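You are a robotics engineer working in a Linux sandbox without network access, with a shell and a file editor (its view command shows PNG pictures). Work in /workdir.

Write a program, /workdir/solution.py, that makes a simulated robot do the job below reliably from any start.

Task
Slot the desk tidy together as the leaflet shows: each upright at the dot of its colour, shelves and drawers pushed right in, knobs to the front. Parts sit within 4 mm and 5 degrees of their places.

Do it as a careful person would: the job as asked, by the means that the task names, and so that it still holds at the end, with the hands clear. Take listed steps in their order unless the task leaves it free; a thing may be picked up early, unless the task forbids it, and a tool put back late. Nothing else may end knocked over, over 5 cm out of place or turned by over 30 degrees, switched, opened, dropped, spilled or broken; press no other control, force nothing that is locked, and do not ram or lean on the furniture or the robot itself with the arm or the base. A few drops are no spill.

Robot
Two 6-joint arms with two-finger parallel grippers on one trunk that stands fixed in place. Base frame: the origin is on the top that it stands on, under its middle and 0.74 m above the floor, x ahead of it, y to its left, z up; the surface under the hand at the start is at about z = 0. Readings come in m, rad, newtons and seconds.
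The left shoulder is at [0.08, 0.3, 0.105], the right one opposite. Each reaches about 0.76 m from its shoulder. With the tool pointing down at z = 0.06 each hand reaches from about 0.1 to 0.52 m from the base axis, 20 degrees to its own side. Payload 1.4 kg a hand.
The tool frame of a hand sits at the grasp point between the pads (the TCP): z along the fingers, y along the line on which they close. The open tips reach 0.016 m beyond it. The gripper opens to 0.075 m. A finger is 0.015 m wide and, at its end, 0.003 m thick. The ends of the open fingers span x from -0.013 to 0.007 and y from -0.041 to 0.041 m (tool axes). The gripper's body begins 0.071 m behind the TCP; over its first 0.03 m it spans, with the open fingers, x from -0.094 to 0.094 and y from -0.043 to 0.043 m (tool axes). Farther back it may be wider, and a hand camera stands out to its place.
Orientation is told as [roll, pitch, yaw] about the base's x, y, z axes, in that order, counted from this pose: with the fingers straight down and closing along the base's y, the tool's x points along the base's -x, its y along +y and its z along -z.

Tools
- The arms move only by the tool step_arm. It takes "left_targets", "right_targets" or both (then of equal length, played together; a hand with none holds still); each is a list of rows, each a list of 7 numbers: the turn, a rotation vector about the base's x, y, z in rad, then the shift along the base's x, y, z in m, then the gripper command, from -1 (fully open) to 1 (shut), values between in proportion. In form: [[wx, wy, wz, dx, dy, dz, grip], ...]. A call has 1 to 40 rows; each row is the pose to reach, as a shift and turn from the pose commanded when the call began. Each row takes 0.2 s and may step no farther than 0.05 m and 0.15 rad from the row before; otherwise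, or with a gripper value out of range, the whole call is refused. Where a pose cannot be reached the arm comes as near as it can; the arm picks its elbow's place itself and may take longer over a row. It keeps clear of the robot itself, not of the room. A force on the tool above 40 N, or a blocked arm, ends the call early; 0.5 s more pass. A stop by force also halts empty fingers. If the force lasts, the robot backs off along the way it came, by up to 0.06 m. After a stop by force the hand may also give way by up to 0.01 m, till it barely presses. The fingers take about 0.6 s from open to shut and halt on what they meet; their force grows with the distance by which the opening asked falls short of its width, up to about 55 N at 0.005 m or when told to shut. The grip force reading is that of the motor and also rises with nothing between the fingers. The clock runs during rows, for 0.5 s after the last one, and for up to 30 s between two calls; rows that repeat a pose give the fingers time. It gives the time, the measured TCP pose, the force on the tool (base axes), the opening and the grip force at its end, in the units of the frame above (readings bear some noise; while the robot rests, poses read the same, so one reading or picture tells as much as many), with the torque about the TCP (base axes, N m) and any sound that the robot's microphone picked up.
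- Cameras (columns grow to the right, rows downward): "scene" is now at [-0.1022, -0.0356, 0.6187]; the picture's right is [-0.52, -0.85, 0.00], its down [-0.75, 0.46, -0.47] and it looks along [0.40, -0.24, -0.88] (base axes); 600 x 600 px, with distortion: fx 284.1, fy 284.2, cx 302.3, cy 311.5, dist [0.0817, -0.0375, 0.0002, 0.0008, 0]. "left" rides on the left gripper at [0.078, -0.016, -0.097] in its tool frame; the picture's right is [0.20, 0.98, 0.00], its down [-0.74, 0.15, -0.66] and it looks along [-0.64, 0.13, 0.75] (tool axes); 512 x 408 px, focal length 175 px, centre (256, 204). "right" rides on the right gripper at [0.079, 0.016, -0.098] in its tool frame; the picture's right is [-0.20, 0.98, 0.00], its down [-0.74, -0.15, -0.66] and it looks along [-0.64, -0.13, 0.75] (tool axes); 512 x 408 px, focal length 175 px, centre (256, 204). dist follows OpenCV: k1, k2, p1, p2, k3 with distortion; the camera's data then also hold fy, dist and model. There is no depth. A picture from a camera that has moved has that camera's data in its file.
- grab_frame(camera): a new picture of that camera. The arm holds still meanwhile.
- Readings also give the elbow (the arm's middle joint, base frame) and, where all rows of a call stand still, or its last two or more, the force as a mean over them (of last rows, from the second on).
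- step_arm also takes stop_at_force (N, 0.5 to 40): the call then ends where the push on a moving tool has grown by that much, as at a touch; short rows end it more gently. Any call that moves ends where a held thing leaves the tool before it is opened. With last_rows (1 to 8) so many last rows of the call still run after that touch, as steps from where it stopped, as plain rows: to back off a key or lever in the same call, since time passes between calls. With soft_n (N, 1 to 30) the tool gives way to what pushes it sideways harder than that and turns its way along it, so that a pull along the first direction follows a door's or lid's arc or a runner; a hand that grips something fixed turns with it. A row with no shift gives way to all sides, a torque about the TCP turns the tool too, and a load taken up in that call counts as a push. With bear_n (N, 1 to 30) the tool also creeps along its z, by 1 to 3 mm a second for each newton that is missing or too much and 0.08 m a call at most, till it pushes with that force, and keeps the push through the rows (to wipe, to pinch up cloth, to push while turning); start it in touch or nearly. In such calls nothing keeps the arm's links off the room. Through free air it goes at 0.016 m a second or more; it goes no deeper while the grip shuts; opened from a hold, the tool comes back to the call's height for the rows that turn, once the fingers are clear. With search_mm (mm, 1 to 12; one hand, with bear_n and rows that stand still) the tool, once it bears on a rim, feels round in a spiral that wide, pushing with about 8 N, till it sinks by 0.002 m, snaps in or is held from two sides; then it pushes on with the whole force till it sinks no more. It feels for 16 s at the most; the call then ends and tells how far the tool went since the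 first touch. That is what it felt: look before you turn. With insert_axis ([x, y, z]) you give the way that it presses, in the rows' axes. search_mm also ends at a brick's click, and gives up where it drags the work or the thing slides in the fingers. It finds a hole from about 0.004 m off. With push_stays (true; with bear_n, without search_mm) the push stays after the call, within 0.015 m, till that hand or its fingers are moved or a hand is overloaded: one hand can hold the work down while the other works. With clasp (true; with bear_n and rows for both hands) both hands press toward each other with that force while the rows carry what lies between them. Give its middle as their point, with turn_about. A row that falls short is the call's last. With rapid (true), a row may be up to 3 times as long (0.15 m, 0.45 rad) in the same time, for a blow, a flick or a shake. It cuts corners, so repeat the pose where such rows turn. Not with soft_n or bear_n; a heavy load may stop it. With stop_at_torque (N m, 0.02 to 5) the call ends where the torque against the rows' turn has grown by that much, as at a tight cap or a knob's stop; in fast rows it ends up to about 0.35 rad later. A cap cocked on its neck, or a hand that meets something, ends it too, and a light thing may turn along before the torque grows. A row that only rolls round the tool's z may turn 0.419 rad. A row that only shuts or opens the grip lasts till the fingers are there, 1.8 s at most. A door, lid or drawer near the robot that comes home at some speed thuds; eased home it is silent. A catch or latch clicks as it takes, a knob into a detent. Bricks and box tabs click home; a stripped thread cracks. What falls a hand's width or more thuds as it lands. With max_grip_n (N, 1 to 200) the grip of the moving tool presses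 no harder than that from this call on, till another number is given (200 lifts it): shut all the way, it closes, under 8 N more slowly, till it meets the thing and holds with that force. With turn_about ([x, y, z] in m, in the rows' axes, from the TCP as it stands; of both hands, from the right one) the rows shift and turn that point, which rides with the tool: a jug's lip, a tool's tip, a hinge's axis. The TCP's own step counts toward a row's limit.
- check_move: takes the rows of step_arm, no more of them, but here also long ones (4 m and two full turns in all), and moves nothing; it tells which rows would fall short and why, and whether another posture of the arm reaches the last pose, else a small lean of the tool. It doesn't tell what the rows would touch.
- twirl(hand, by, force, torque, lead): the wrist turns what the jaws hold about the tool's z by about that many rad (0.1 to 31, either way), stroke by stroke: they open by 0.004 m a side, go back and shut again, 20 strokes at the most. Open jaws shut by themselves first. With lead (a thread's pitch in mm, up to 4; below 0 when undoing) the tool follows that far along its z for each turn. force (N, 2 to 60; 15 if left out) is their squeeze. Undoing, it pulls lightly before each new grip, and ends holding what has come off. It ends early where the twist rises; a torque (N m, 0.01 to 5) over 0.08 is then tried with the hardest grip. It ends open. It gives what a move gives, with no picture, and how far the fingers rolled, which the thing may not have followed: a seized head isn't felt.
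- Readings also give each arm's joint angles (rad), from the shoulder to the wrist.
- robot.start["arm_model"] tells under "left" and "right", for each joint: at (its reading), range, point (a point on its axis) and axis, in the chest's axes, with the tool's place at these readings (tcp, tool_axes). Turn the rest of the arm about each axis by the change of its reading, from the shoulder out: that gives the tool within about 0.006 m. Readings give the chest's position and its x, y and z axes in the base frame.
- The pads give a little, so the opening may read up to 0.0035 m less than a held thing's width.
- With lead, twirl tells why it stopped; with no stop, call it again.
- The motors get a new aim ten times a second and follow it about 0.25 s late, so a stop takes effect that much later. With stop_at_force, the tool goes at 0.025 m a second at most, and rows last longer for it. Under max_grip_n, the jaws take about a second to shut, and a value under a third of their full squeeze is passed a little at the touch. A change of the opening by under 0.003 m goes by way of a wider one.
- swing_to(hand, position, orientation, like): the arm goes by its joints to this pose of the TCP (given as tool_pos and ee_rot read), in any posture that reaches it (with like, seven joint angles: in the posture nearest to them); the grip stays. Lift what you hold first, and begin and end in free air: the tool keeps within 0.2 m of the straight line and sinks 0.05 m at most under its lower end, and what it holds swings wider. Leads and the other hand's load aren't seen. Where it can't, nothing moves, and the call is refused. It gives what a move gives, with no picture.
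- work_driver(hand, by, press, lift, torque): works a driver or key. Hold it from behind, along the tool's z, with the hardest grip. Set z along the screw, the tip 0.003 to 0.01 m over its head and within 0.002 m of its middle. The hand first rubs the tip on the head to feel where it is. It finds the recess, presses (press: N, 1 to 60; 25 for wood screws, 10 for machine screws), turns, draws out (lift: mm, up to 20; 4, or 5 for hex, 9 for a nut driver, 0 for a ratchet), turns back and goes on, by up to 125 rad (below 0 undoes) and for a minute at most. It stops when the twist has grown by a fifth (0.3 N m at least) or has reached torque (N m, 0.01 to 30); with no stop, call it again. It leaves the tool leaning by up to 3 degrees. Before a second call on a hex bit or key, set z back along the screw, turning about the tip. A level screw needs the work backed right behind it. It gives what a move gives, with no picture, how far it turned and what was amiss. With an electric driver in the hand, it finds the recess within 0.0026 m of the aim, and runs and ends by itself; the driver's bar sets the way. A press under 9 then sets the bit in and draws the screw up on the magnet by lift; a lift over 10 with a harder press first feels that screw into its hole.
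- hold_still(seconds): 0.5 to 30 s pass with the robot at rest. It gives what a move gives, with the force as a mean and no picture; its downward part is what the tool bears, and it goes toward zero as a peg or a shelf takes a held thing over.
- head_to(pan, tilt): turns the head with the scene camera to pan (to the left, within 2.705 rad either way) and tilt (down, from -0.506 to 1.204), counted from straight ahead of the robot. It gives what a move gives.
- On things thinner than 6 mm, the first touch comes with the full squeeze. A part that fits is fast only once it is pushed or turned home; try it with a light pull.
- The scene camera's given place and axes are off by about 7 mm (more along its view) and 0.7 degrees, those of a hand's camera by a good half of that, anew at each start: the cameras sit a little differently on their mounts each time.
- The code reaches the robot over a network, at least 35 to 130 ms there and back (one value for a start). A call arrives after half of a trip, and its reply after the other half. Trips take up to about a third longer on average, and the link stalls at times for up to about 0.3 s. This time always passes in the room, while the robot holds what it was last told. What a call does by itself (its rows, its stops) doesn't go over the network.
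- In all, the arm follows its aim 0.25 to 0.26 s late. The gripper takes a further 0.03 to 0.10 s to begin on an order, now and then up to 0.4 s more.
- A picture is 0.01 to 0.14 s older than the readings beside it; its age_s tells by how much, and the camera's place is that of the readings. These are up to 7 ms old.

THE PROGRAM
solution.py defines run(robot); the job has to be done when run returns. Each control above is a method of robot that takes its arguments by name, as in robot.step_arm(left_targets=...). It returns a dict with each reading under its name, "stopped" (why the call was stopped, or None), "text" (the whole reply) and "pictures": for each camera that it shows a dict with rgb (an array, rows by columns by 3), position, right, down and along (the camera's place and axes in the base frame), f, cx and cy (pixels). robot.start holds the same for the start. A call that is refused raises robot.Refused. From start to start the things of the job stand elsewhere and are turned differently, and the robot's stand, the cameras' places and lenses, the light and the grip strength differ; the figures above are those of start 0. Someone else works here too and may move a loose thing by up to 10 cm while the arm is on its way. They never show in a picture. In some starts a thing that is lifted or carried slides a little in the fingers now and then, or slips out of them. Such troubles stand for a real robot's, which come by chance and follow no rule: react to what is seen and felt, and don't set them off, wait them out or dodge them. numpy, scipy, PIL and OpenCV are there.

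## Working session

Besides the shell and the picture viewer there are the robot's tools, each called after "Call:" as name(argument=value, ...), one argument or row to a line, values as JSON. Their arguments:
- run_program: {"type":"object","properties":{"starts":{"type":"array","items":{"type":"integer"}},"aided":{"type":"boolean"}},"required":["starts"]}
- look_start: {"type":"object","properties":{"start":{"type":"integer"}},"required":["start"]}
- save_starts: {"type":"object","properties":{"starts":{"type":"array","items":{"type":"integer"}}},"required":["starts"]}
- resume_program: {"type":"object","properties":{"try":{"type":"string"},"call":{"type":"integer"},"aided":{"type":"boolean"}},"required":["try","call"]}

Start 0 reads:
t: 0.0
left_tool_pos: [0.3977, 0.2948, 0.1175]
left_ee_rot: [-0.011, 0.005, 0.003]
left_contact_force: [0.2, 0.0, -0.5]
left_torque: [-0.01, -0.02, -0.03]
left_opening: 0.075
left_grip_force: 0.0
left_joint angles: [0.009, 0.433, 0.0, 1.326, 1.386, 1.56, 0.012]
left_elbow: [0.1907, 0.2989, 0.345]
right_tool_pos: [0.1582, -0.539, 0.1244]
right_ee_rot: [0.005, 0.018, -0.012]
right_contact_force: [-0.3, 0.1, 0.8]
right_torque: [0.03, 0.03, 0.0]
right_opening: 0.075
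right_grip_force: 0.1
right_joint angles: [-1.028, 0.037, 0.0, 1.796, 1.323, 1.583, -1.016]
right_elbow: [0.0749, -0.325, 0.369]
chest position: [0.0002, 0.0002, 0.1052]
chest axes: [[1.0, 0.0, 0.0], [0.0, 1.0, 0.0], [0.0, 0.0, 1.0]]
head pan, tilt: [-0.552, 1.086]
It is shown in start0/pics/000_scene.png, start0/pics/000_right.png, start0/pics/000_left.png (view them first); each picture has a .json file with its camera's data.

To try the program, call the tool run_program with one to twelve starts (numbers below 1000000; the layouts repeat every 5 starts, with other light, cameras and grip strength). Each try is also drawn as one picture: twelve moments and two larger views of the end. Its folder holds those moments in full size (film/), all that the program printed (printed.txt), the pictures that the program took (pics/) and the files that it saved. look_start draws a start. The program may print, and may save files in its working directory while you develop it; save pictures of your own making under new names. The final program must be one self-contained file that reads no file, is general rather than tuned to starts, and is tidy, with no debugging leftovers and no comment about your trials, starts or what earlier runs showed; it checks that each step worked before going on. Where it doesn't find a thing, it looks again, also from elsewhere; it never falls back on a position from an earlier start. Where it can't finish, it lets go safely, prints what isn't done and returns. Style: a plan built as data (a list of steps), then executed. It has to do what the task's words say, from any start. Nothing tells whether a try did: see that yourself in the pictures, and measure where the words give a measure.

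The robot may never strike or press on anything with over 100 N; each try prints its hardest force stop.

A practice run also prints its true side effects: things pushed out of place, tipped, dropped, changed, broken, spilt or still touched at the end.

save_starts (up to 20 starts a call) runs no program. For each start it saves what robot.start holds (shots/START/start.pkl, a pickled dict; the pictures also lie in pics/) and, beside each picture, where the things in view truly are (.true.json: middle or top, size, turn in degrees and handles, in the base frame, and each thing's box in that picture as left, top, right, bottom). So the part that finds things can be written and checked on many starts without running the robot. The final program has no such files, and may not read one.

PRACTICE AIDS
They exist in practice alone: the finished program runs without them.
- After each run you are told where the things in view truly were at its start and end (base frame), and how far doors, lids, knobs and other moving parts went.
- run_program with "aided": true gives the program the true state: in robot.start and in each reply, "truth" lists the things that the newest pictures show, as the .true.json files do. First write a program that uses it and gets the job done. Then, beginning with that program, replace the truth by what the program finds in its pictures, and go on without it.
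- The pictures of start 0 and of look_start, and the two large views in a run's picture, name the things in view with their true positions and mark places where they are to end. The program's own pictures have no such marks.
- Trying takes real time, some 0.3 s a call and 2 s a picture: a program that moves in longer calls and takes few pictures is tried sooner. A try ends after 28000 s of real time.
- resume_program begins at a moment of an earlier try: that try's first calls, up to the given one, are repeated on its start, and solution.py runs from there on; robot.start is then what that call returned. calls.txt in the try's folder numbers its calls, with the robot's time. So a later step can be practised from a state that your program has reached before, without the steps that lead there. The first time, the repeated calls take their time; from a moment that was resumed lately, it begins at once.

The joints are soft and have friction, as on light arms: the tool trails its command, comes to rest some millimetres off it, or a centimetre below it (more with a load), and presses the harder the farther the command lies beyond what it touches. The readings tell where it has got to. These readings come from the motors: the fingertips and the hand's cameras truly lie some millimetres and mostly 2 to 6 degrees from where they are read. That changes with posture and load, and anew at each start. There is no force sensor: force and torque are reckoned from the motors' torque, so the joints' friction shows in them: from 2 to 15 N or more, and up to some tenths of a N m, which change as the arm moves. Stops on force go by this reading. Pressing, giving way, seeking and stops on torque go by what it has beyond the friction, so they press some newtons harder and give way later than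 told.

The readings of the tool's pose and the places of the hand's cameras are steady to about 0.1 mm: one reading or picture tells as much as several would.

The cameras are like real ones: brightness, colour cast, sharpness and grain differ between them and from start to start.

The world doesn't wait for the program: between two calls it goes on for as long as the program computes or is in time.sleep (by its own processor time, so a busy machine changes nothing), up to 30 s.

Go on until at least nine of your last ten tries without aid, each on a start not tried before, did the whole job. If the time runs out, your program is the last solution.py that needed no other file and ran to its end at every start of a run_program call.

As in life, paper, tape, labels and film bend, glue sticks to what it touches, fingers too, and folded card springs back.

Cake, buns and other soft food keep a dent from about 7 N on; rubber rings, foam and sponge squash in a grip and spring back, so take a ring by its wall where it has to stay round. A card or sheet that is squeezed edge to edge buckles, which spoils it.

```bash
cd /workdir; ls -laR . | head -50; cat start0/pics/*.json; nproc; free -g; python3 -c "import cv2,scipy,numpy;print(cv2.__version__,scipy.__version__,numpy.__version__)"; pip list 2>/dev/null
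```

```text
.:
total 16
drwxr-xr-x  4 agent agent 4096 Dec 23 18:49 .
drwxr-xr-x 22 root  root  4096 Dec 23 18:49 ..
drwxr-xr-x  2 agent agent 4096 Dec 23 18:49 pics
drwxr-xr-x  3 agent agent 4096 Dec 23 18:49 start0

./pics:
total 8
drwxr-xr-x 2 agent agent 4096 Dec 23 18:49 .
drwxr-xr-x 4 agent agent 4096 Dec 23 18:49 ..

./start0:
total 12
drwxr-xr-x 3 agent agent 4096 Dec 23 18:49 .
drwxr-xr-x 4 agent agent 4096 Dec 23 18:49 ..
drwxr-xr-x 2 agent agent 4096 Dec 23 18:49 pics

./start0/pics:
total 1080
drwxr-xr-x 2 agent agent   4096 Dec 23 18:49 .
drwxr-xr-x 3 agent agent   4096 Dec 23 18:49 ..
-rw-r--r-- 1 agent agent    195 Jan  1  1970 000_left.json
-rw-r--r-- 1 agent agent 252100 Jan  1  1970 000_left.png
-rw-r--r-- 1 agent agent    199 Jan  1  1970 000_right.json
-rw-r--r-- 1 agent agent 319944 Jan  1  1970 000_right.png
-rw-r--r-- 1 agent agent    277 Jan  1  1970 000_scene.json
-rw-r--r-- 1 agent agent 507314 Jan  1  1970 000_scene.png
{"position": [0.3205, 0.279, 0.2152], "right": [-0.2055, 0.9786, -0.0104], "down": [0.7404, 0.1623, 0.6522], "along": [0.64, 0.1263, -0.758], "f": 174.9, "cx": 256.0, "cy": 204.0, "age_s": 0.031}{"position": [0.0819, -0.5225, 0.2228], "right": [0.2146, 0.9767, 0.0007], "down": [0.7472, -0.1646, 0.6439], "along": [0.629, -0.1377, -0.7651], "f": 174.9, "cx": 256.0, "cy": 204.0, "age_s": 0.029}{"position": [-0.1022, -0.0356, 0.6187], "right": [-0.5237, -0.8519, 0.0], "down": [-0.7537, 0.4634, -0.466], "along": [0.397, -0.2441, -0.8848], "f": 284.1, "cx": 302.3, "cy": 311.5, "fy": 284.2, "dist": [0.0817, -0.0375, 0.0002, 0.0008, 0], "model": "radial", "age_s": 0.039}2
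               total        used        free      shared  buff/cache   available
Mem:               3           0           3           0           0           3
Swap:              0           0           0
4.12.0 1.16.1 2.3.5
```

View /workdir/start0/pics/000_scene.png

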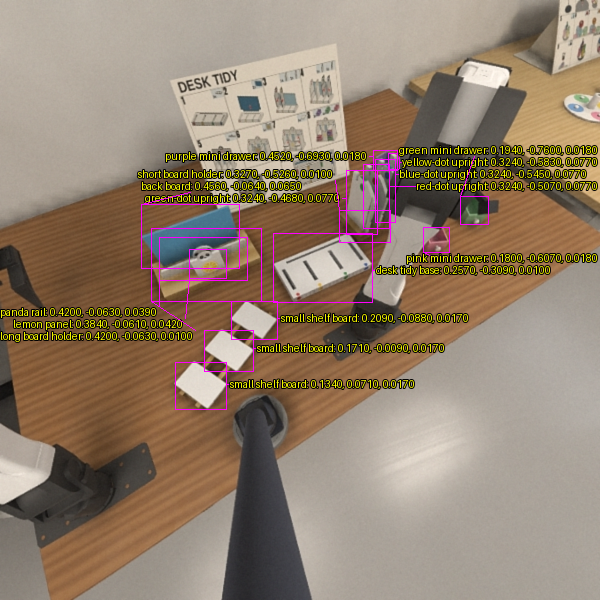

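View /workdir/start0/pics/000_right.png

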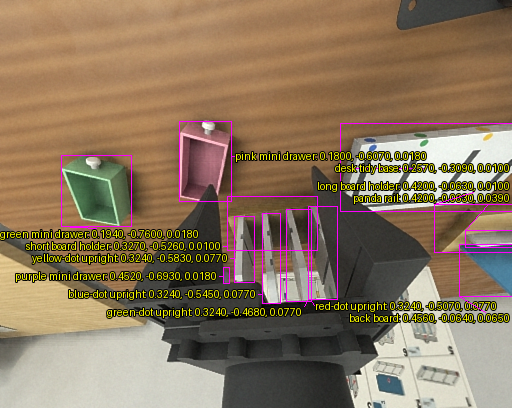

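View /workdir/start0/pics/000_left.png

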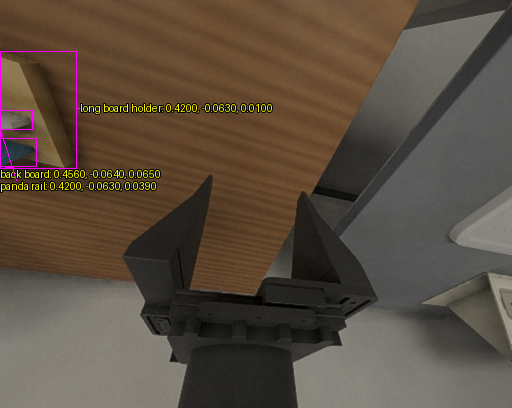

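Call:
save_starts(
  starts=[0,1,2,3,4,5,6,7,8,9,10,11,12,13,14,15,16,17,18,19],
)

```text
shots/0: start.pkl, pics/000_scene.true.json, pics/000_right.true.json, pics/000_left.true.json
start 1: the simulator could not run this start; take another
shots/2: start.pkl, pics/000_scene.true.json, pics/000_right.true.json, pics/000_left.true.json
shots/3: start.pkl, pics/000_scene.true.json, pics/000_right.true.json, pics/000_left.true.json
shots/4: start.pkl, pics/000_scene.true.json, pics/000_right.true.json, pics/000_left.true.json
start 5: the simulator could not run this start; take another
shots/6: start.pkl, pics/000_scene.true.json, pics/000_right.true.json, pics/000_left.true.json
shots/7: start.pkl, pics/000_scene.true.json, pics/000_right.true.json, pics/000_left.true.json
shots/8: start.pkl, pics/000_scene.true.json, pics/000_right.true.json, pics/000_left.true.json
shots/9: start.pkl, pics/000_scene.true.json, pics/000_right.true.json, pics/000_left.true.json
start 10: the simulator could not run this start; take another
shots/11: start.pkl, pics/000_scene.true.json, pics/000_right.true.json, pics/000_left.true.json
shots/12: start.pkl, pics/000_scene.true.json, pics/000_right.true.json, pics/000_left.true.json
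shots/13: start.pkl, pics/000_scene.true.json, pics/000_right.true.json, pics/000_left.true.json
shots/14: start.pkl, pics/000_scene.true.json, pics/000_right.true.json, pics/000_left.true.json
start 15: the simulator could not run this start; take another
shots/16: start.pkl, pics/000_scene.true.json, pics/000_right.true.json, pics/000_left.true.json
shots/17: start.pkl, pics/000_scene.true.json, pics/000_right.true.json, pics/000_left.true.json
shots/18: start.pkl, pics/000_scene.true.json, pics/000_right.true.json, pics/000_left.true.json
shots/19: start.pkl, pics/000_scene.true.json, pics/000_right.true.json, pics/000_left.true.json
```

Call:
look_start(
  start=1,
)

```text
start 1: the simulator could not run this start; take another
```

```bash
cd /workdir; ls -R shots/0; cat shots/0/pics/000_scene.true.json; echo; python3 -c "
import pickle
d=pickle.load(open('shots/0/start.pkl','rb'))
for k,v in d.items():
    if k=='pictures':
        for c,p in v.items(): print(c,{a:(b if a!='rgb' else b.shape) for a,b in p.items()})
    else: print(k,':',v)
"
```

```text
shots/0:
pics
start.pkl

shots/0/pics:
000_left.json
000_left.png
000_left.true.json
000_right.json
000_right.png
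000_right.true.json
000_scene.json
000_scene.png
000_scene.true.json
{"time_s": 0.0, "things": [{"name": "desk tidy base", "centre": [0.257, -0.309, 0.01], "size": [0.222, 0.116, 0.02], "yaw": -95.0, "tilt": 0, "foot_top_z": [0.0, 0.02], "box": [273, 233, 372, 302]}, {"name": "red-dot upright", "centre": [0.324, -0.507, 0.077], "size": [0.009, 0.09, 0.143], "yaw": -90.0, "tilt": 0, "foot_top_z": [0.006, 0.148], "box": [363, 164, 389, 228]}, {"name": "yellow-dot upright", "centre": [0.324, -0.583, 0.077], "size": [0.009, 0.09, 0.143], "yaw": -90.0, "tilt": 0, "foot_top_z": [0.006, 0.148], "box": [388, 153, 399, 169]}, {"name": "green-dot upright", "centre": [0.324, -0.468, 0.077], "size": [0.009, 0.09, 0.143], "yaw": -90.0, "tilt": 0, "foot_top_z": [0.006, 0.148], "box": [346, 170, 377, 234]}, {"name": "blue-dot upright", "centre": [0.324, -0.545, 0.077], "size": [0.009, 0.09, 0.143], "yaw": -90.0, "tilt": 0, "foot_top_z": [0.006, 0.148], "box": [375, 159, 395, 222]}, {"name": "back board", "centre": [0.456, -0.064, 0.065], "size": [0.202, 0.006, 0.118], "yaw": -93.0, "tilt": 0, "foot_top_z": [0.006, 0.124], "box": [141, 204, 239, 268]}, {"name": "panda rail", "centre": [0.42, -0.063, 0.039], "size": [0.222, 0.006, 0.067], "yaw": -93.0, "tilt": 0, "foot_top_z": [0.005, 0.072], "box": [159, 237, 247, 280]}, {"name": "lemon panel", "centre": [0.384, -0.061, 0.042], "size": [0.07, 0.006, 0.074], "yaw": -93.0, "tilt": 0, "foot_top_z": [0.005, 0.079], "box": [189, 249, 226, 278]}, {"name": "small shelf board", "centre": [0.134, 0.071, 0.017], "size": [0.057, 0.09, 0.006], "yaw": -65.0, "tilt": 0, "foot_top_z": [0.014, 0.02], "box": [175, 362, 226, 409]}, {"name": "small shelf board", "centre": [0.171, -0.009, 0.017], "size": [0.057, 0.09, 0.006], "yaw": -65.0, "tilt": 0, "foot_top_z":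 [0.014, 0.02], "box": [204, 330, 253, 371]}, {"name": "small shelf board", "centre": [0.209, -0.088, 0.017], "size": [0.057, 0.09, 0.006], "yaw": -65.0, "tilt": 0, "foot_top_z": [0.014, 0.02], "box": [231, 301, 277, 339]}, {"name": "pink mini drawer", "centre": [0.18, -0.607, 0.018], "size": [0.049, 0.1, 0.035], "yaw": -117.0, "tilt": 0, "foot_top_z": [0.0, 0.035], "box": [423, 227, 449, 252]}, {"name": "green mini drawer", "centre": [0.194, -0.76, 0.018], "size": [0.049, 0.1, 0.035], "yaw": -120.0, "tilt": 0, "foot_top_z": [0.0, 0.035], "box": [460, 196, 488, 224]}, {"name": "purple mini drawer", "centre": [0.452, -0.693, 0.018], "size": [0.049, 0.1, 0.035], "yaw": -85.0, "tilt": 0, "foot_top_z": [0.0, 0.035], "box": [373, 150, 397, 170]}, {"name": "short board holder", "centre": [0.327, -0.526, 0.01], "size": [0.16, 0.1, 0.02], "yaw": -90.0, "tilt": 0, "foot_top_z": [0.0, 0.02], "box": [339, 210, 390, 242]}, {"name": "long board holder", "centre": [0.42, -0.063, 0.01], "size": [0.25, 0.11, 0.02], "yaw": -93.0, "tilt": 0, "foot_top_z": [0.0, 0.02], "box": [151, 228, 261, 301]}]}
stopped : None
text : t: 0.0
left_tool_pos: [0.3977, 0.2948, 0.1175]
left_ee_rot: [-0.011, 0.005, 0.003]
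left_contact_force: [0.2, 0.0, -0.5]
left_torque: [-0.01, -0.02, -0.03]
left_opening: 0.075
left_grip_force: 0.0
left_joint angles: [0.009, 0.433, 0.0, 1.326, 1.386, 1.56, 0.012]
left_elbow: [0.1907, 0.2989, 0.345]
right_tool_pos: [0.1582, -0.539, 0.1244]
right_ee_rot: [0.005, 0.018, -0.012]
right_contact_force: [-0.3, 0.1, 0.8]
right_torque: [0.03, 0.03, 0.0]
right_opening: 0.075
right_grip_force: 0.1
right_joint angles: [-1.028, 0.037, 0.0, 1.796, 1.323, 1.583, -1.016]
right_elbow: [0.0749, -0.325, 0.369]
chest position: [0.0002, 0.0002, 0.1052]
chest axes: [[1.0, 0.0, 0.0], [0.0, 1.0, 0.0], [0.0, 0.0, 1.0]]
head pan, tilt: [-0.552, 1.086]
t : 0.0
left_tool_pos : [0.3977, 0.2948, 0.1175]
left_ee_rot : [-0.011, 0.005, 0.003]
left_contact_force : [0.2, 0.0, -0.5]
left_torque : [-0.01, -0.02, -0.03]
left_opening : 0.075
left_grip_force : 0.0
left_joint angles : [0.009, 0.433, 0.0, 1.326, 1.386, 1.56, 0.012]
left_elbow : [0.1907, 0.2989, 0.345]
right_tool_pos : [0.1582, -0.539, 0.1244]
right_ee_rot : [0.005, 0.018, -0.012]
right_contact_force : [-0.3, 0.1, 0.8]
right_torque : [0.03, 0.03, 0.0]
right_opening : 0.075
right_grip_force : 0.1
right_joint angles : [-1.028, 0.037, 0.0, 1.796, 1.323, 1.583, -1.016]
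right_elbow : [0.0749, -0.325, 0.369]
chest position : [0.0002, 0.0002, 0.1052]
chest axes : [[1.0, 0.0, 0.0], [0.0, 1.0, 0.0], [0.0, 0.0, 1.0]]
head pan, tilt : [-0.552, 1.086]
scene {'position': array([-0.1022, -0.0356,  0.6187]), 'right': array([-0.5237, -0.8519,  0.    ]), 'down': array([-0.7537,  0.4634, -0.466 ]), 'along': array([ 0.397 , -0.2441, -0.8848]), 'f': 284.1, 'cx': 302.3, 'cy': 311.5, 'fy': 284.2, 'dist': array([ 0.0817, -0.0375,  0.0002,  0.0008,  0.    ]), 'model': 'radial', 'age_s': 0.039, 'rgb': (600, 600, 3)}
right {'position': array([ 0.0819, -0.5225,  0.2228]), 'right': array([2.146e-01, 9.767e-01, 7.000e-04]), 'down': array([ 0.7472, -0.1646,  0.6439]), 'along': array([ 0.629 , -0.1377, -0.7651]), 'f': 174.9, 'cx': 256.0, 'cy': 204.0, 'age_s': 0.029, 'rgb': (408, 512, 3)}
left {'position': array([0.3205, 0.279 , 0.2152]), 'right': array([-0.2055,  0.9786, -0.0104]), 'down': array([0.7404, 0.1623, 0.6522]), 'along': array([ 0.64  ,  0.1263, -0.758 ]), 'f': 174.9, 'cx': 256.0, 'cy': 204.0, 'age_s': 0.031, 'rgb': (408, 512, 3)}
arm_model : {'left': {'at': [0.00873, 0.43284, 0.0, 1.32715, 1.38597, 1.56015, 0.01169], 'range': [[-2.58309, 3.01942], [-1.53589, 2.05949], [0.0, 0.0], [0.03491, 3.05433], [-1.53589, 1.53589], [0.03491, 3.10669], [-2.05949, 2.05949]], 'point': [[0.06, 0.3, -0.0409], [0.08, 0.2998, 0.0], [0.08, 0.2998, 0.0], [0.1907, 0.2988, 0.2397], [0.4426, 0.2967, 0.2525], [0.4818, 0.2964, 0.1784], [0.4421, 0.2963, 0.1432]], 'axis': [[0.0, 0.0, -1.0], [0.0086, 1.0, 0.0], [0.0, 0.0, 0.0], [0.0086, 1.0, 0.0], [0.0086, 1.0, 0.0], [1.0, -0.0086, -0.0044], [0.0045, 0.0105, 0.9999]], 'slides': [False, False, False, False, False, False, False], 'tcp': [0.3976, 0.2948, 0.0125], 'tool_axes': [[-1.0, -0.0031, 0.0045], [-0.0031, 0.9999, -0.0105], [-0.0045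, -0.0105, -0.9999]]}, 'right': {'at': [-1.02748, 0.0363, 0.0, 1.79542, 1.32348, 1.58301, -1.01578], 'range': [[-2.58309, 3.01942], [-1.53589, 2.05949], [0.0, 0.0], [0.03491, 3.05433], [-1.53589, 1.53589], [0.03491, 3.10669], [-2.05949, 2.05949]], 'point': [[0.06, -0.3, -0.0409], [0.0704, -0.3171, 0.0], [0.0704, -0.3171, 0.0], [0.0753, -0.3253, 0.2639], [0.2057, -0.5412, 0.2586], [0.2256, -0.5741, 0.1841], [0.2045, -0.5402, 0.1494]], 'axis': [[0.0, 0.0, 1.0], [0.856, 0.517, 0.0], [0.0, 0.0, 0.0], [0.856, 0.517, 0.0], [0.856, 0.517, 0.0], [-0.5169, 0.8559, 0.0135], [-0.0175, 0.0052, -0.9998]], 'slides': [False, False, False, False, False, False, False], 'tcp': [0.1583, -0.539, 0.0192], 'tool_axes': [[-0.9998, 0.0116, 0.0175], [0.0117, 0.9999, 0.005], [-0.0175, 0.0052, -0.9998]]}}
```

```bash
cd /workdir; python3 -c "
import json,glob,pickle
for s in [0,2,3,4,6,7,8,9,11,12,13,14]:
    T={}
    for c in ['scene','left','right']:
        for t in json.load(open(f'shots/{s}/pics/000_{c}.true.json'))['things']:
            T[(t['name'],tuple(t['centre']))]=t
    d=pickle.load(open(f'shots/{s}/start.pkl','rb'))
    print('==',s,d['left_tool_pos'],d['right_tool_pos'],d['head pan, tilt'],d['pictures']['scene']['position'], d['chest position'])
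    for k,t in T.items(): print('  ',t['name'],t['centre'],t['size'],t['yaw'], {a:b for a,b in t.items() if a not in ('name','centre','size','yaw','box','tilt','foot_top_z')})
"
```

```text
== 0 [0.3977, 0.2948, 0.1175] [0.1582, -0.539, 0.1244] [-0.552, 1.086] [-0.1022 -0.0356  0.6187] [0.0002, 0.0002, 0.1052]
   desk tidy base [0.257, -0.309, 0.01] [0.222, 0.116, 0.02] -95.0 {}
   red-dot upright [0.324, -0.507, 0.077] [0.009, 0.09, 0.143] -90.0 {}
   yellow-dot upright [0.324, -0.583, 0.077] [0.009, 0.09, 0.143] -90.0 {}
   green-dot upright [0.324, -0.468, 0.077] [0.009, 0.09, 0.143] -90.0 {}
   blue-dot upright [0.324, -0.545, 0.077] [0.009, 0.09, 0.143] -90.0 {}
   back board [0.456, -0.064, 0.065] [0.202, 0.006, 0.118] -93.0 {}
   panda rail [0.42, -0.063, 0.039] [0.222, 0.006, 0.067] -93.0 {}
   lemon panel [0.384, -0.061, 0.042] [0.07, 0.006, 0.074] -93.0 {}
   small shelf board [0.134, 0.071, 0.017] [0.057, 0.09, 0.006] -65.0 {}
   small shelf board [0.171, -0.009, 0.017] [0.057, 0.09, 0.006] -65.0 {}
   small shelf board [0.209, -0.088, 0.017] [0.057, 0.09, 0.006] -65.0 {}
   pink mini drawer [0.18, -0.607, 0.018] [0.049, 0.1, 0.035] -117.0 {}
   green mini drawer [0.194, -0.76, 0.018] [0.049, 0.1, 0.035] -120.0 {}
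   purple mini drawer [0.452, -0.693, 0.018] [0.049, 0.1, 0.035] -85.0 {}
   short board holder [0.327, -0.526, 0.01] [0.16, 0.1, 0.02] -90.0 {}
   long board holder [0.42, -0.063, 0.01] [0.25, 0.11, 0.02] -93.0 {}
== 2 [0.3971, 0.2942, 0.1178] [0.3983, -0.2951, 0.1244] [0.04, 0.946] [-0.0824  0.0032  0.6289] [0.0, -0.0, 0.105]
   desk tidy base [0.248, 0.089, 0.01] [0.222, 0.116, 0.02] -84.0 {}
   red-dot upright [0.199, -0.124, 0.077] [0.009, 0.09, 0.143] -88.0 {}
   yellow-dot upright [0.202, -0.2, 0.077] [0.009, 0.09, 0.143] -88.0 {}
   green-dot upright [0.197, -0.086, 0.077] [0.009, 0.09, 0.143] -88.0 {}
   blue-dot upright [0.2, -0.162, 0.077] [0.009, 0.09, 0.143] -88.0 {}
   back board [0.452, 0.361, 0.065] [0.202, 0.006, 0.118] -94.0 {}
   panda rail [0.416, 0.364, 0.039] [0.222, 0.006, 0.067] -94.0 {}
   lemon panel [0.38, 0.366, 0.042] [0.07, 0.006, 0.074] -94.0 {}
   small shelf board [0.232, 0.453, 0.017] [0.057, 0.09, 0.006] -85.0 {}
   small shelf board [0.24, 0.366, 0.017] [0.057, 0.09, 0.006] -85.0 {}
   small shelf board [0.248, 0.278, 0.017] [0.057, 0.09, 0.006] -85.0 {}
   pink mini drawer [0.224, -0.276, 0.018] [0.049, 0.1, 0.035] -92.0 {}
   green mini drawer [0.199, -0.367, 0.018] [0.049, 0.1, 0.035] -89.0 {}
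   purple mini drawer [0.362, -0.252, 0.018] [0.049, 0.1, 0.035] -83.0 {}
   long board holder [0.416, 0.364, 0.01] [0.25, 0.11, 0.02] -94.0 {}
   shelf rest [0.24, 0.366, 0.007] [0.25, 0.054, 0.014] -85.0 {}
== 3 [0.3976, 0.2934, 0.1172] [0.398, -0.2943, 0.125] [0.079, 1.037] [-0.0888  0.0057  0.6222] [0.0, -0.0001, 0.1051]
   desk tidy base [0.247, 0.114, 0.01] [0.222, 0.116, 0.02] -91.0 {}
   red-dot upright [0.227, -0.102, 0.077] [0.009, 0.09, 0.143] -73.0 {}
   yellow-dot upright [0.249, -0.175, 0.077] [0.009, 0.09, 0.143] -73.0 {}
   green-dot upright [0.216, -0.065, 0.077] [0.009, 0.09, 0.143] -73.0 {}
   blue-dot upright [0.238, -0.138, 0.077] [0.009, 0.09, 0.143] -73.0 {}
   back board [0.457, 0.387, 0.065] [0.202, 0.006, 0.118] -90.0 {}
   panda rail [0.421, 0.387, 0.039] [0.222, 0.006, 0.067] -90.0 {}
   lemon panel [0.385, 0.387, 0.042] [0.07, 0.006, 0.074] -90.0 {}
   small shelf board [0.203, 0.491, 0.017] [0.057, 0.09, 0.006] -77.0 {}
   small shelf board [0.223, 0.405, 0.017] [0.057, 0.09, 0.006] -77.0 {}
   small shelf board [0.244, 0.32, 0.017] [0.057, 0.09, 0.006] -77.0 {}
   pink mini drawer [0.22, -0.269, 0.018] [0.049, 0.1, 0.035] -87.0 {}
   green mini drawer [0.197, -0.368, 0.018] [0.049, 0.1, 0.035] -118.0 {}
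   purple mini drawer [0.405, -0.18, 0.018] [0.049, 0.1, 0.035] -102.0 {}
   long board holder [0.421, 0.387, 0.01] [0.25, 0.11, 0.02] -90.0 {}
   shelf rest [0.223, 0.405, 0.007] [0.25, 0.054, 0.014] -77.0 {}
== 4 [0.4025, 0.2943, 0.1264] [0.3977, -0.2951, 0.1253] [0.084, 0.948] [-0.0827  0.0064  0.6288] [0.0002, -0.0, 0.105]
   desk tidy base [0.259, 0.105, 0.01] [0.222, 0.116, 0.02] -112.0 {}
   red-dot upright [0.136, -0.113, 0.077] [0.009, 0.09, 0.143] -68.0 {}
   yellow-dot upright [0.164, -0.184, 0.077] [0.009, 0.09, 0.143] -68.0 {}
   green-dot upright [0.122, -0.078, 0.077] [0.009, 0.09, 0.143] -68.0 {}
   blue-dot upright [0.15, -0.148, 0.077] [0.009, 0.09, 0.143] -68.0 {}
   back board [0.42, 0.413, 0.065] [0.202, 0.006, 0.118] -75.0 {}
   panda rail [0.386, 0.404, 0.039] [0.222, 0.006, 0.067] -75.0 {}
   lemon panel [0.351, 0.395, 0.042] [0.07, 0.006, 0.074] -75.0 {}
   small shelf board [0.209, 0.471, 0.017] [0.057, 0.09, 0.006] -101.0 {}
   small shelf board [0.192, 0.385, 0.017] [0.057, 0.09, 0.006] -101.0 {}
   small shelf board [0.175, 0.298, 0.017] [0.057, 0.09, 0.006] -101.0 {}
   pink mini drawer [0.237, -0.275, 0.018] [0.049, 0.1, 0.035] -94.0 {}
   green mini drawer [0.254, -0.379, 0.018] [0.049, 0.1, 0.035] -55.0 {}
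   purple mini drawer [0.48, -0.176, 0.018] [0.049, 0.1, 0.035] -73.0 {}
   long board holder [0.386, 0.404, 0.01] [0.25, 0.11, 0.02] -75.0 {}
   desk tidy leaflet [0.61, 0.181, 0.133] [0.42, 0.193, 0.265] -86.0 {}
== 6 [0.3968, 0.2944, 0.145] [0.3973, -0.294, 0.1315] [0.075, 1.1] [-0.0933  0.0051  0.6179] [-0.0, -0.0, 0.1051]
   desk tidy base [0.297, 0.102, 0.01] [0.222, 0.116, 0.02] -74.0 {}
   red-dot upright [0.307, -0.114, 0.077] [0.009, 0.09, 0.143] -65.0 {}
   yellow-dot upright [0.34, -0.183, 0.077] [0.009, 0.09, 0.143] -65.0 {}
   green-dot upright [0.292, -0.08, 0.077] [0.009, 0.09, 0.143] -65.0 {}
   blue-dot upright [0.323, -0.149, 0.077] [0.009, 0.09, 0.143] -65.0 {}
   back board [0.423, 0.403, 0.065] [0.202, 0.006, 0.118] -89.0 {}
   panda rail [0.387, 0.402, 0.039] [0.222, 0.006, 0.067] -89.0 {}
   lemon panel [0.351, 0.402, 0.042] [0.07, 0.006, 0.074] -89.0 {}
   small shelf board [0.163, 0.462, 0.017] [0.057, 0.09, 0.006] -69.0 {}
   small shelf board [0.194, 0.38, 0.017] [0.057, 0.09, 0.006] -69.0 {}
   small shelf board [0.225, 0.297, 0.017] [0.057, 0.09, 0.006] -69.0 {}
   pink mini drawer [0.205, -0.274, 0.018] [0.049, 0.1, 0.035] -92.0 {}
   green mini drawer [0.276, -0.393, 0.018] [0.049, 0.1, 0.035] -54.0 {}
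   purple mini drawer [0.416, -0.303, 0.018] [0.049, 0.1, 0.035] -103.0 {}
   long board holder [0.387, 0.402, 0.01] [0.25, 0.11, 0.02] -89.0 {}
   short board holder [0.318, -0.13, 0.01] [0.16, 0.1, 0.02] -65.0 {}
== 7 [0.397, 0.2941, 0.1178] [0.3982, -0.2948, 0.1242] [0.089, 0.908] [-0.0801  0.0071  0.6321] [0.0, 0.0001, 0.105]
   desk tidy base [0.248, 0.089, 0.01] [0.222, 0.116, 0.02] -84.0 {}
   red-dot upright [0.199, -0.124, 0.077] [0.009, 0.09, 0.143] -88.0 {}
   yellow-dot upright [0.202, -0.2, 0.077] [0.009, 0.09, 0.143] -88.0 {}
   green-dot upright [0.197, -0.086, 0.077] [0.009, 0.09, 0.143] -88.0 {}
   blue-dot upright [0.2, -0.162, 0.077] [0.009, 0.09, 0.143] -88.0 {}
   back board [0.452, 0.361, 0.065] [0.202, 0.006, 0.118] -94.0 {}
   panda rail [0.416, 0.364, 0.039] [0.222, 0.006, 0.067] -94.0 {}
   lemon panel [0.38, 0.366, 0.042] [0.07, 0.006, 0.074] -94.0 {}
   small shelf board [0.232, 0.453, 0.017] [0.057, 0.09, 0.006] -85.0 {}
   small shelf board [0.24, 0.366, 0.017] [0.057, 0.09, 0.006] -85.0 {}
   small shelf board [0.248, 0.278, 0.017] [0.057, 0.09, 0.006] -85.0 {}
   pink mini drawer [0.224, -0.276, 0.018] [0.049, 0.1, 0.035] -92.0 {}
   green mini drawer [0.199, -0.367, 0.018] [0.049, 0.1, 0.035] -89.0 {}
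   purple mini drawer [0.362, -0.252, 0.018] [0.049, 0.1, 0.035] -83.0 {}
   long board holder [0.416, 0.364, 0.01] [0.25, 0.11, 0.02] -94.0 {}
   shelf rest [0.24, 0.366, 0.007] [0.25, 0.054, 0.014] -85.0 {}
== 8 [0.3978, 0.2933, 0.1177] [0.3979, -0.2945, 0.125] [0.08, 1.004] [-0.0864  0.0059  0.6245] [0.0001, 0.0001, 0.1049]
   desk tidy base [0.247, 0.114, 0.01] [0.222, 0.116, 0.02] -91.0 {}
   red-dot upright [0.227, -0.102, 0.077] [0.009, 0.09, 0.143] -73.0 {}
   yellow-dot upright [0.249, -0.175, 0.077] [0.009, 0.09, 0.143] -73.0 {}
   green-dot upright [0.216, -0.065, 0.077] [0.009, 0.09, 0.143] -73.0 {}
   blue-dot upright [0.238, -0.138, 0.077] [0.009, 0.09, 0.143] -73.0 {}
   back board [0.457, 0.387, 0.065] [0.202, 0.006, 0.118] -90.0 {}
   panda rail [0.421, 0.387, 0.039] [0.222, 0.006, 0.067] -90.0 {}
   lemon panel [0.385, 0.387, 0.042] [0.07, 0.006, 0.074] -90.0 {}
   small shelf board [0.203, 0.491, 0.017] [0.057, 0.09, 0.006] -77.0 {}
   small shelf board [0.223, 0.405, 0.017] [0.057, 0.09, 0.006] -77.0 {}
   small shelf board [0.244, 0.32, 0.017] [0.057, 0.09, 0.006] -77.0 {}
   pink mini drawer [0.22, -0.269, 0.018] [0.049, 0.1, 0.035] -87.0 {}
   green mini drawer [0.197, -0.368, 0.018] [0.049, 0.1, 0.035] -118.0 {}
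   purple mini drawer [0.405, -0.18, 0.018] [0.049, 0.1, 0.035] -102.0 {}
   long board holder [0.421, 0.387, 0.01] [0.25, 0.11, 0.02] -90.0 {}
   shelf rest [0.223, 0.405, 0.007] [0.25, 0.054, 0.014] -77.0 {}
== 9 [0.4029, 0.2943, 0.1269] [0.3973, -0.295, 0.1255] [0.115, 1.03] [-0.0885  0.0083  0.6228] [-0.0001, 0.0001, 0.105]
   desk tidy base [0.259, 0.105, 0.01] [0.222, 0.116, 0.02] -112.0 {}
   red-dot upright [0.136, -0.113, 0.077] [0.009, 0.09, 0.143] -68.0 {}
   yellow-dot upright [0.164, -0.184, 0.077] [0.009, 0.09, 0.143] -68.0 {}
   green-dot upright [0.122, -0.078, 0.077] [0.009, 0.09, 0.143] -68.0 {}
   blue-dot upright [0.15, -0.148, 0.077] [0.009, 0.09, 0.143] -68.0 {}
   back board [0.42, 0.413, 0.065] [0.202, 0.006, 0.118] -75.0 {}
   panda rail [0.386, 0.404, 0.039] [0.222, 0.006, 0.067] -75.0 {}
   lemon panel [0.351, 0.395, 0.042] [0.07, 0.006, 0.074] -75.0 {}
   small shelf board [0.209, 0.471, 0.017] [0.057, 0.09, 0.006] -101.0 {}
   small shelf board [0.192, 0.385, 0.017] [0.057, 0.09, 0.006] -101.0 {}
   small shelf board [0.175, 0.298, 0.017] [0.057, 0.09, 0.006] -101.0 {}
   pink mini drawer [0.237, -0.275, 0.018] [0.049, 0.1, 0.035] -94.0 {}
   green mini drawer [0.254, -0.379, 0.018] [0.049, 0.1, 0.035] -55.0 {}
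   purple mini drawer [0.48, -0.176, 0.018] [0.049, 0.1, 0.035] -73.0 {}
   long board holder [0.386, 0.404, 0.01] [0.25, 0.11, 0.02] -75.0 {}
   desk tidy leaflet [0.61, 0.181, 0.133] [0.42, 0.193, 0.265] -86.0 {}
== 11 [0.3969, 0.2946, 0.1452] [0.3974, -0.294, 0.1315] [0.11, 0.998] [-0.0863  0.0082  0.6251] [-0.0001, -0.0, 0.1049]
   desk tidy base [0.297, 0.102, 0.01] [0.222, 0.116, 0.02] -74.0 {}
   red-dot upright [0.307, -0.114, 0.077] [0.009, 0.09, 0.143] -65.0 {}
   yellow-dot upright [0.34, -0.183, 0.077] [0.009, 0.09, 0.143] -65.0 {}
   green-dot upright [0.292, -0.08, 0.077] [0.009, 0.09, 0.143] -65.0 {}
   blue-dot upright [0.323, -0.149, 0.077] [0.009, 0.09, 0.143] -65.0 {}
   back board [0.423, 0.403, 0.065] [0.202, 0.006, 0.118] -89.0 {}
   panda rail [0.387, 0.402, 0.039] [0.222, 0.006, 0.067] -89.0 {}
   lemon panel [0.351, 0.402, 0.042] [0.07, 0.006, 0.074] -89.0 {}
   small shelf board [0.163, 0.462, 0.017] [0.057, 0.09, 0.006] -69.0 {}
   small shelf board [0.194, 0.38, 0.017] [0.057, 0.09, 0.006] -69.0 {}
   small shelf board [0.225, 0.297, 0.017] [0.057, 0.09, 0.006] -69.0 {}
   pink mini drawer [0.205, -0.274, 0.018] [0.049, 0.1, 0.035] -92.0 {}
   green mini drawer [0.276, -0.393, 0.018] [0.049, 0.1, 0.035] -54.0 {}
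   purple mini drawer [0.416, -0.303, 0.018] [0.049, 0.1, 0.035] -103.0 {}
   long board holder [0.387, 0.402, 0.01] [0.25, 0.11, 0.02] -89.0 {}
   short board holder [0.318, -0.13, 0.01] [0.16, 0.1, 0.02] -65.0 {}
== 12 [0.3972, 0.2941, 0.1174] [0.3982, -0.295, 0.1246] [0.052, 0.838] [-0.0759  0.0045  0.6378] [0.0001, -0.0, 0.1049]
   desk tidy base [0.248, 0.089, 0.01] [0.222, 0.116, 0.02] -84.0 {}
   red-dot upright [0.199, -0.124, 0.077] [0.009, 0.09, 0.143] -88.0 {}
   yellow-dot upright [0.202, -0.2, 0.077] [0.009, 0.09, 0.143] -88.0 {}
   green-dot upright [0.197, -0.086, 0.077] [0.009, 0.09, 0.143] -88.0 {}
   blue-dot upright [0.2, -0.162, 0.077] [0.009, 0.09, 0.143] -88.0 {}
   back board [0.452, 0.361, 0.065] [0.202, 0.006, 0.118] -94.0 {}
   panda rail [0.416, 0.364, 0.039] [0.222, 0.006, 0.067] -94.0 {}
   lemon panel [0.38, 0.366, 0.042] [0.07, 0.006, 0.074] -94.0 {}
   small shelf board [0.232, 0.453, 0.017] [0.057, 0.09, 0.006] -85.0 {}
   small shelf board [0.24, 0.366, 0.017] [0.057, 0.09, 0.006] -85.0 {}
   small shelf board [0.248, 0.278, 0.017] [0.057, 0.09, 0.006] -85.0 {}
   pink mini drawer [0.224, -0.276, 0.018] [0.049, 0.1, 0.035] -92.0 {}
   green mini drawer [0.199, -0.367, 0.018] [0.049, 0.1, 0.035] -89.0 {}
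   purple mini drawer [0.362, -0.252, 0.018] [0.049, 0.1, 0.035] -83.0 {}
   long board holder [0.416, 0.364, 0.01] [0.25, 0.11, 0.02] -94.0 {}
   shelf rest [0.24, 0.366, 0.007] [0.25, 0.054, 0.014] -85.0 {}
== 13 [0.3978, 0.2933, 0.1175] [0.3983, -0.2945, 0.125] [0.112, 0.944] [-0.0827  0.0087  0.6291] [-0.0, -0.0001, 0.1049]
   desk tidy base [0.247, 0.114, 0.01] [0.222, 0.116, 0.02] -91.0 {}
   red-dot upright [0.227, -0.102, 0.077] [0.009, 0.09, 0.143] -73.0 {}
   yellow-dot upright [0.249, -0.175, 0.077] [0.009, 0.09, 0.143] -73.0 {}
   green-dot upright [0.216, -0.065, 0.077] [0.009, 0.09, 0.143] -73.0 {}
   blue-dot upright [0.238, -0.138, 0.077] [0.009, 0.09, 0.143] -73.0 {}
   back board [0.457, 0.387, 0.065] [0.202, 0.006, 0.118] -90.0 {}
   panda rail [0.421, 0.387, 0.039] [0.222, 0.006, 0.067] -90.0 {}
   lemon panel [0.385, 0.387, 0.042] [0.07, 0.006, 0.074] -90.0 {}
   small shelf board [0.203, 0.491, 0.017] [0.057, 0.09, 0.006] -77.0 {}
   small shelf board [0.223, 0.405, 0.017] [0.057, 0.09, 0.006] -77.0 {}
   small shelf board [0.244, 0.32, 0.017] [0.057, 0.09, 0.006] -77.0 {}
   pink mini drawer [0.22, -0.269, 0.018] [0.049, 0.1, 0.035] -87.0 {}
   green mini drawer [0.197, -0.368, 0.018] [0.049, 0.1, 0.035] -118.0 {}
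   purple mini drawer [0.405, -0.18, 0.018] [0.049, 0.1, 0.035] -102.0 {}
   long board holder [0.421, 0.387, 0.01] [0.25, 0.11, 0.02] -90.0 {}
   shelf rest [0.223, 0.405, 0.007] [0.25, 0.054, 0.014] -77.0 {}
== 14 [0.4024, 0.2943, 0.1266] [0.3973, -0.295, 0.1254] [0.091, 1.094] [-0.093   0.0062  0.6183] [-0.0002, -0.0, 0.105]
   desk tidy base [0.259, 0.105, 0.01] [0.222, 0.116, 0.02] -112.0 {}
   red-dot upright [0.136, -0.113, 0.077] [0.009, 0.09, 0.143] -68.0 {}
   yellow-dot upright [0.164, -0.184, 0.077] [0.009, 0.09, 0.143] -68.0 {}
   green-dot upright [0.122, -0.078, 0.077] [0.009, 0.09, 0.143] -68.0 {}
   blue-dot upright [0.15, -0.148, 0.077] [0.009, 0.09, 0.143] -68.0 {}
   back board [0.42, 0.413, 0.065] [0.202, 0.006, 0.118] -75.0 {}
   panda rail [0.386, 0.404, 0.039] [0.222, 0.006, 0.067] -75.0 {}
   lemon panel [0.351, 0.395, 0.042] [0.07, 0.006, 0.074] -75.0 {}
   small shelf board [0.209, 0.471, 0.017] [0.057, 0.09, 0.006] -101.0 {}
   small shelf board [0.192, 0.385, 0.017] [0.057, 0.09, 0.006] -101.0 {}
   small shelf board [0.175, 0.298, 0.017] [0.057, 0.09, 0.006] -101.0 {}
   pink mini drawer [0.237, -0.275, 0.018] [0.049, 0.1, 0.035] -94.0 {}
   green mini drawer [0.254, -0.379, 0.018] [0.049, 0.1, 0.035] -55.0 {}
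   purple mini drawer [0.48, -0.176, 0.018] [0.049, 0.1, 0.035] -73.0 {}
   long board holder [0.386, 0.404, 0.01] [0.25, 0.11, 0.02] -75.0 {}
   desk tidy leaflet [0.61, 0.181, 0.133] [0.42, 0.193, 0.265] -86.0 {}
```

```bash
cd /workdir; mkdir -p v; python3 -c "
import cv2,numpy as np
ims=[cv2.imread(f'shots/{s}/pics/000_scene.png') for s in [6,2,3,4]]
cv2.imwrite('v/a.png',np.vstack([np.hstack(ims[:2]),np.hstack(ims[2:])]))
im=cv2.imread('shots/0/pics/000_scene.png')
cv2.imwrite('v/b.png',cv2.resize(im[30:230,160:360],None,fx=5,fy=5,interpolation=cv2.INTER_CUBIC))
"
```

```text
(no output)
```

View /workdir/v/a.png

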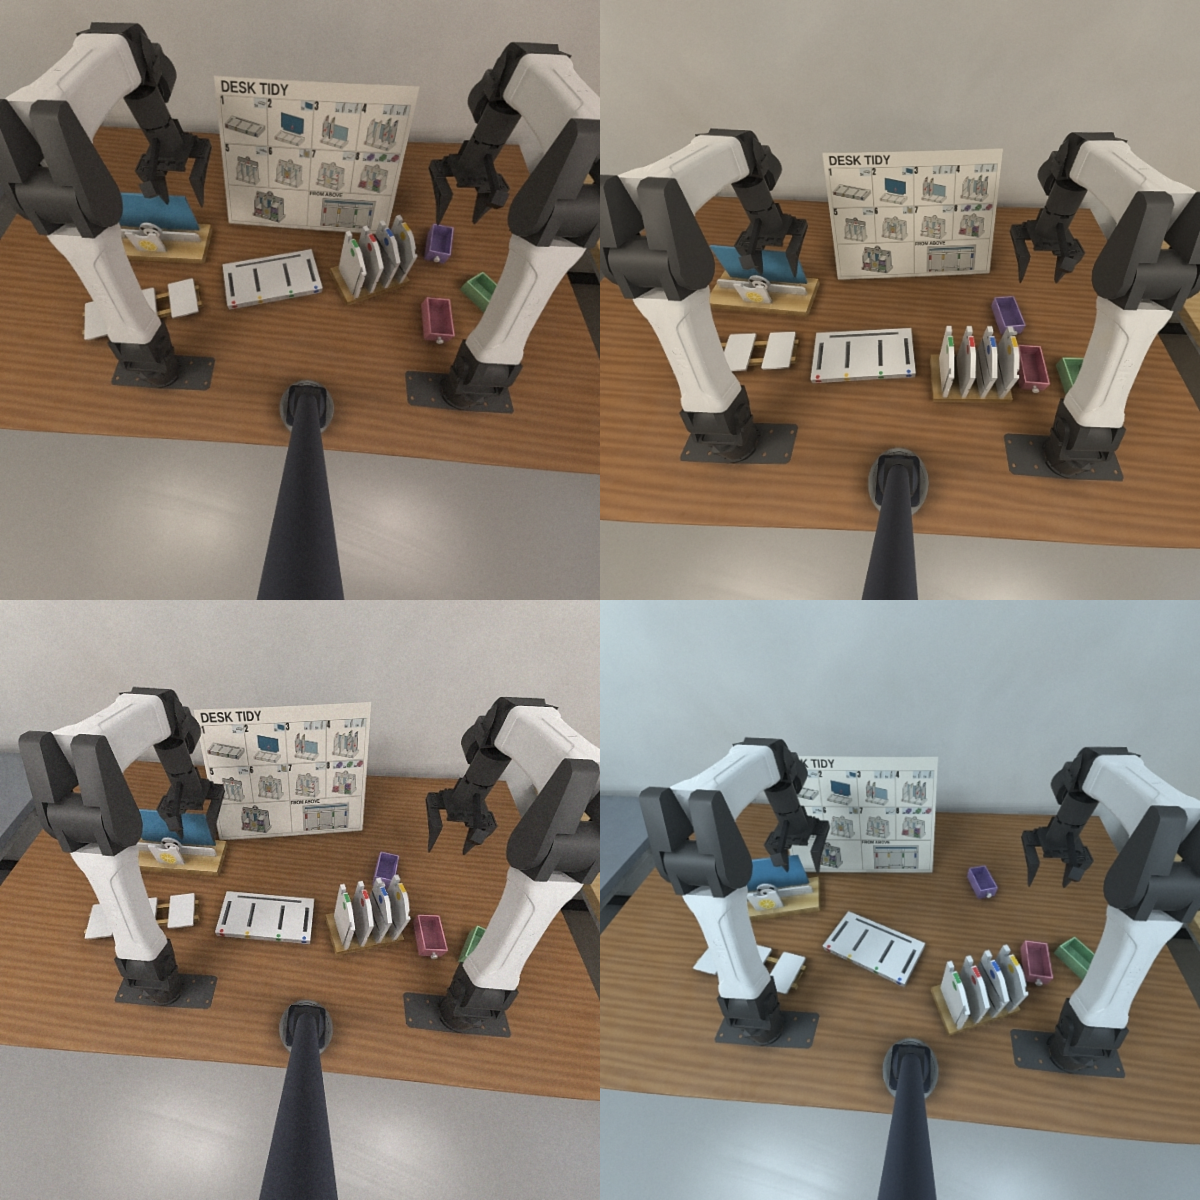

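View /workdir/v/b.png

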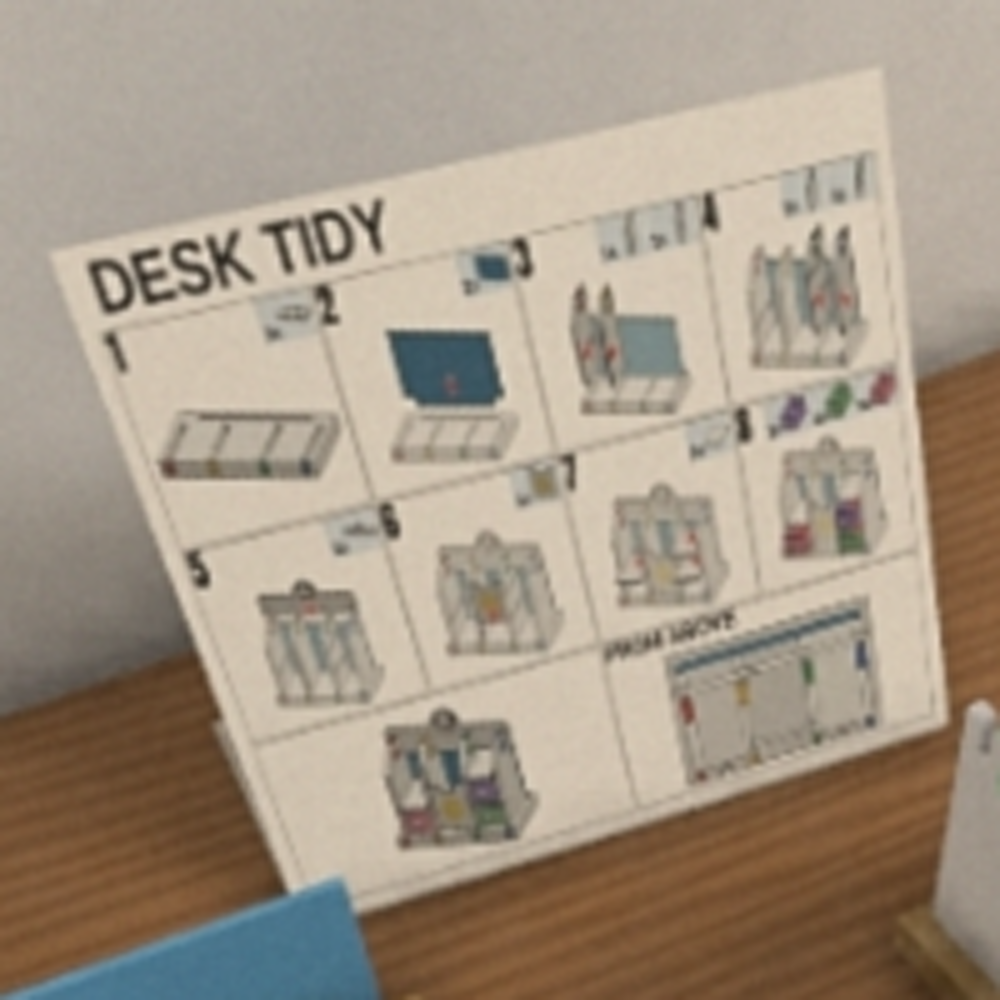

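Call:
look_start(
  start=2,
)

```text
t: 0.0
left_tool_pos: [0.3971, 0.2942, 0.1178]
left_ee_rot: [-0.011, 0.0, 0.005]
left_contact_force: [-0.3, -0.6, 0.8]
left_torque: [-0.04, -0.01, 0.03]
left_opening: 0.075
left_grip_force: 0.0
left_joint angles: [0.009, 0.428, 0.0, 1.333, 1.381, 1.56, 0.016]
left_elbow: [0.189, 0.2989, 0.3449]
right_tool_pos: [0.3983, -0.2951, 0.1244]
right_ee_rot: [0.009, 0.01, -0.005]
right_contact_force: [-0.3, -0.2, 0.4]
right_torque: [0.02, -0.01, 0.02]
right_opening: 0.075
right_grip_force: 0.0
right_joint angles: [0.009, 0.443, 0.0, 1.285, 1.422, 1.56, 0.014]
right_elbow: [0.1928, -0.299, 0.343]
chest position: [0.0, -0.0, 0.105]
chest axes: [[1.0, 0.0, 0.0], [0.0, 1.0, 0.0], [0.0, 0.0, 1.0]]
head pan, tilt: [0.04, 0.946]
pictures: runs/003_start2/pics/000_scene.png, runs/003_start2/pics/000_right.png, runs/003_start2/pics/000_left.png
```

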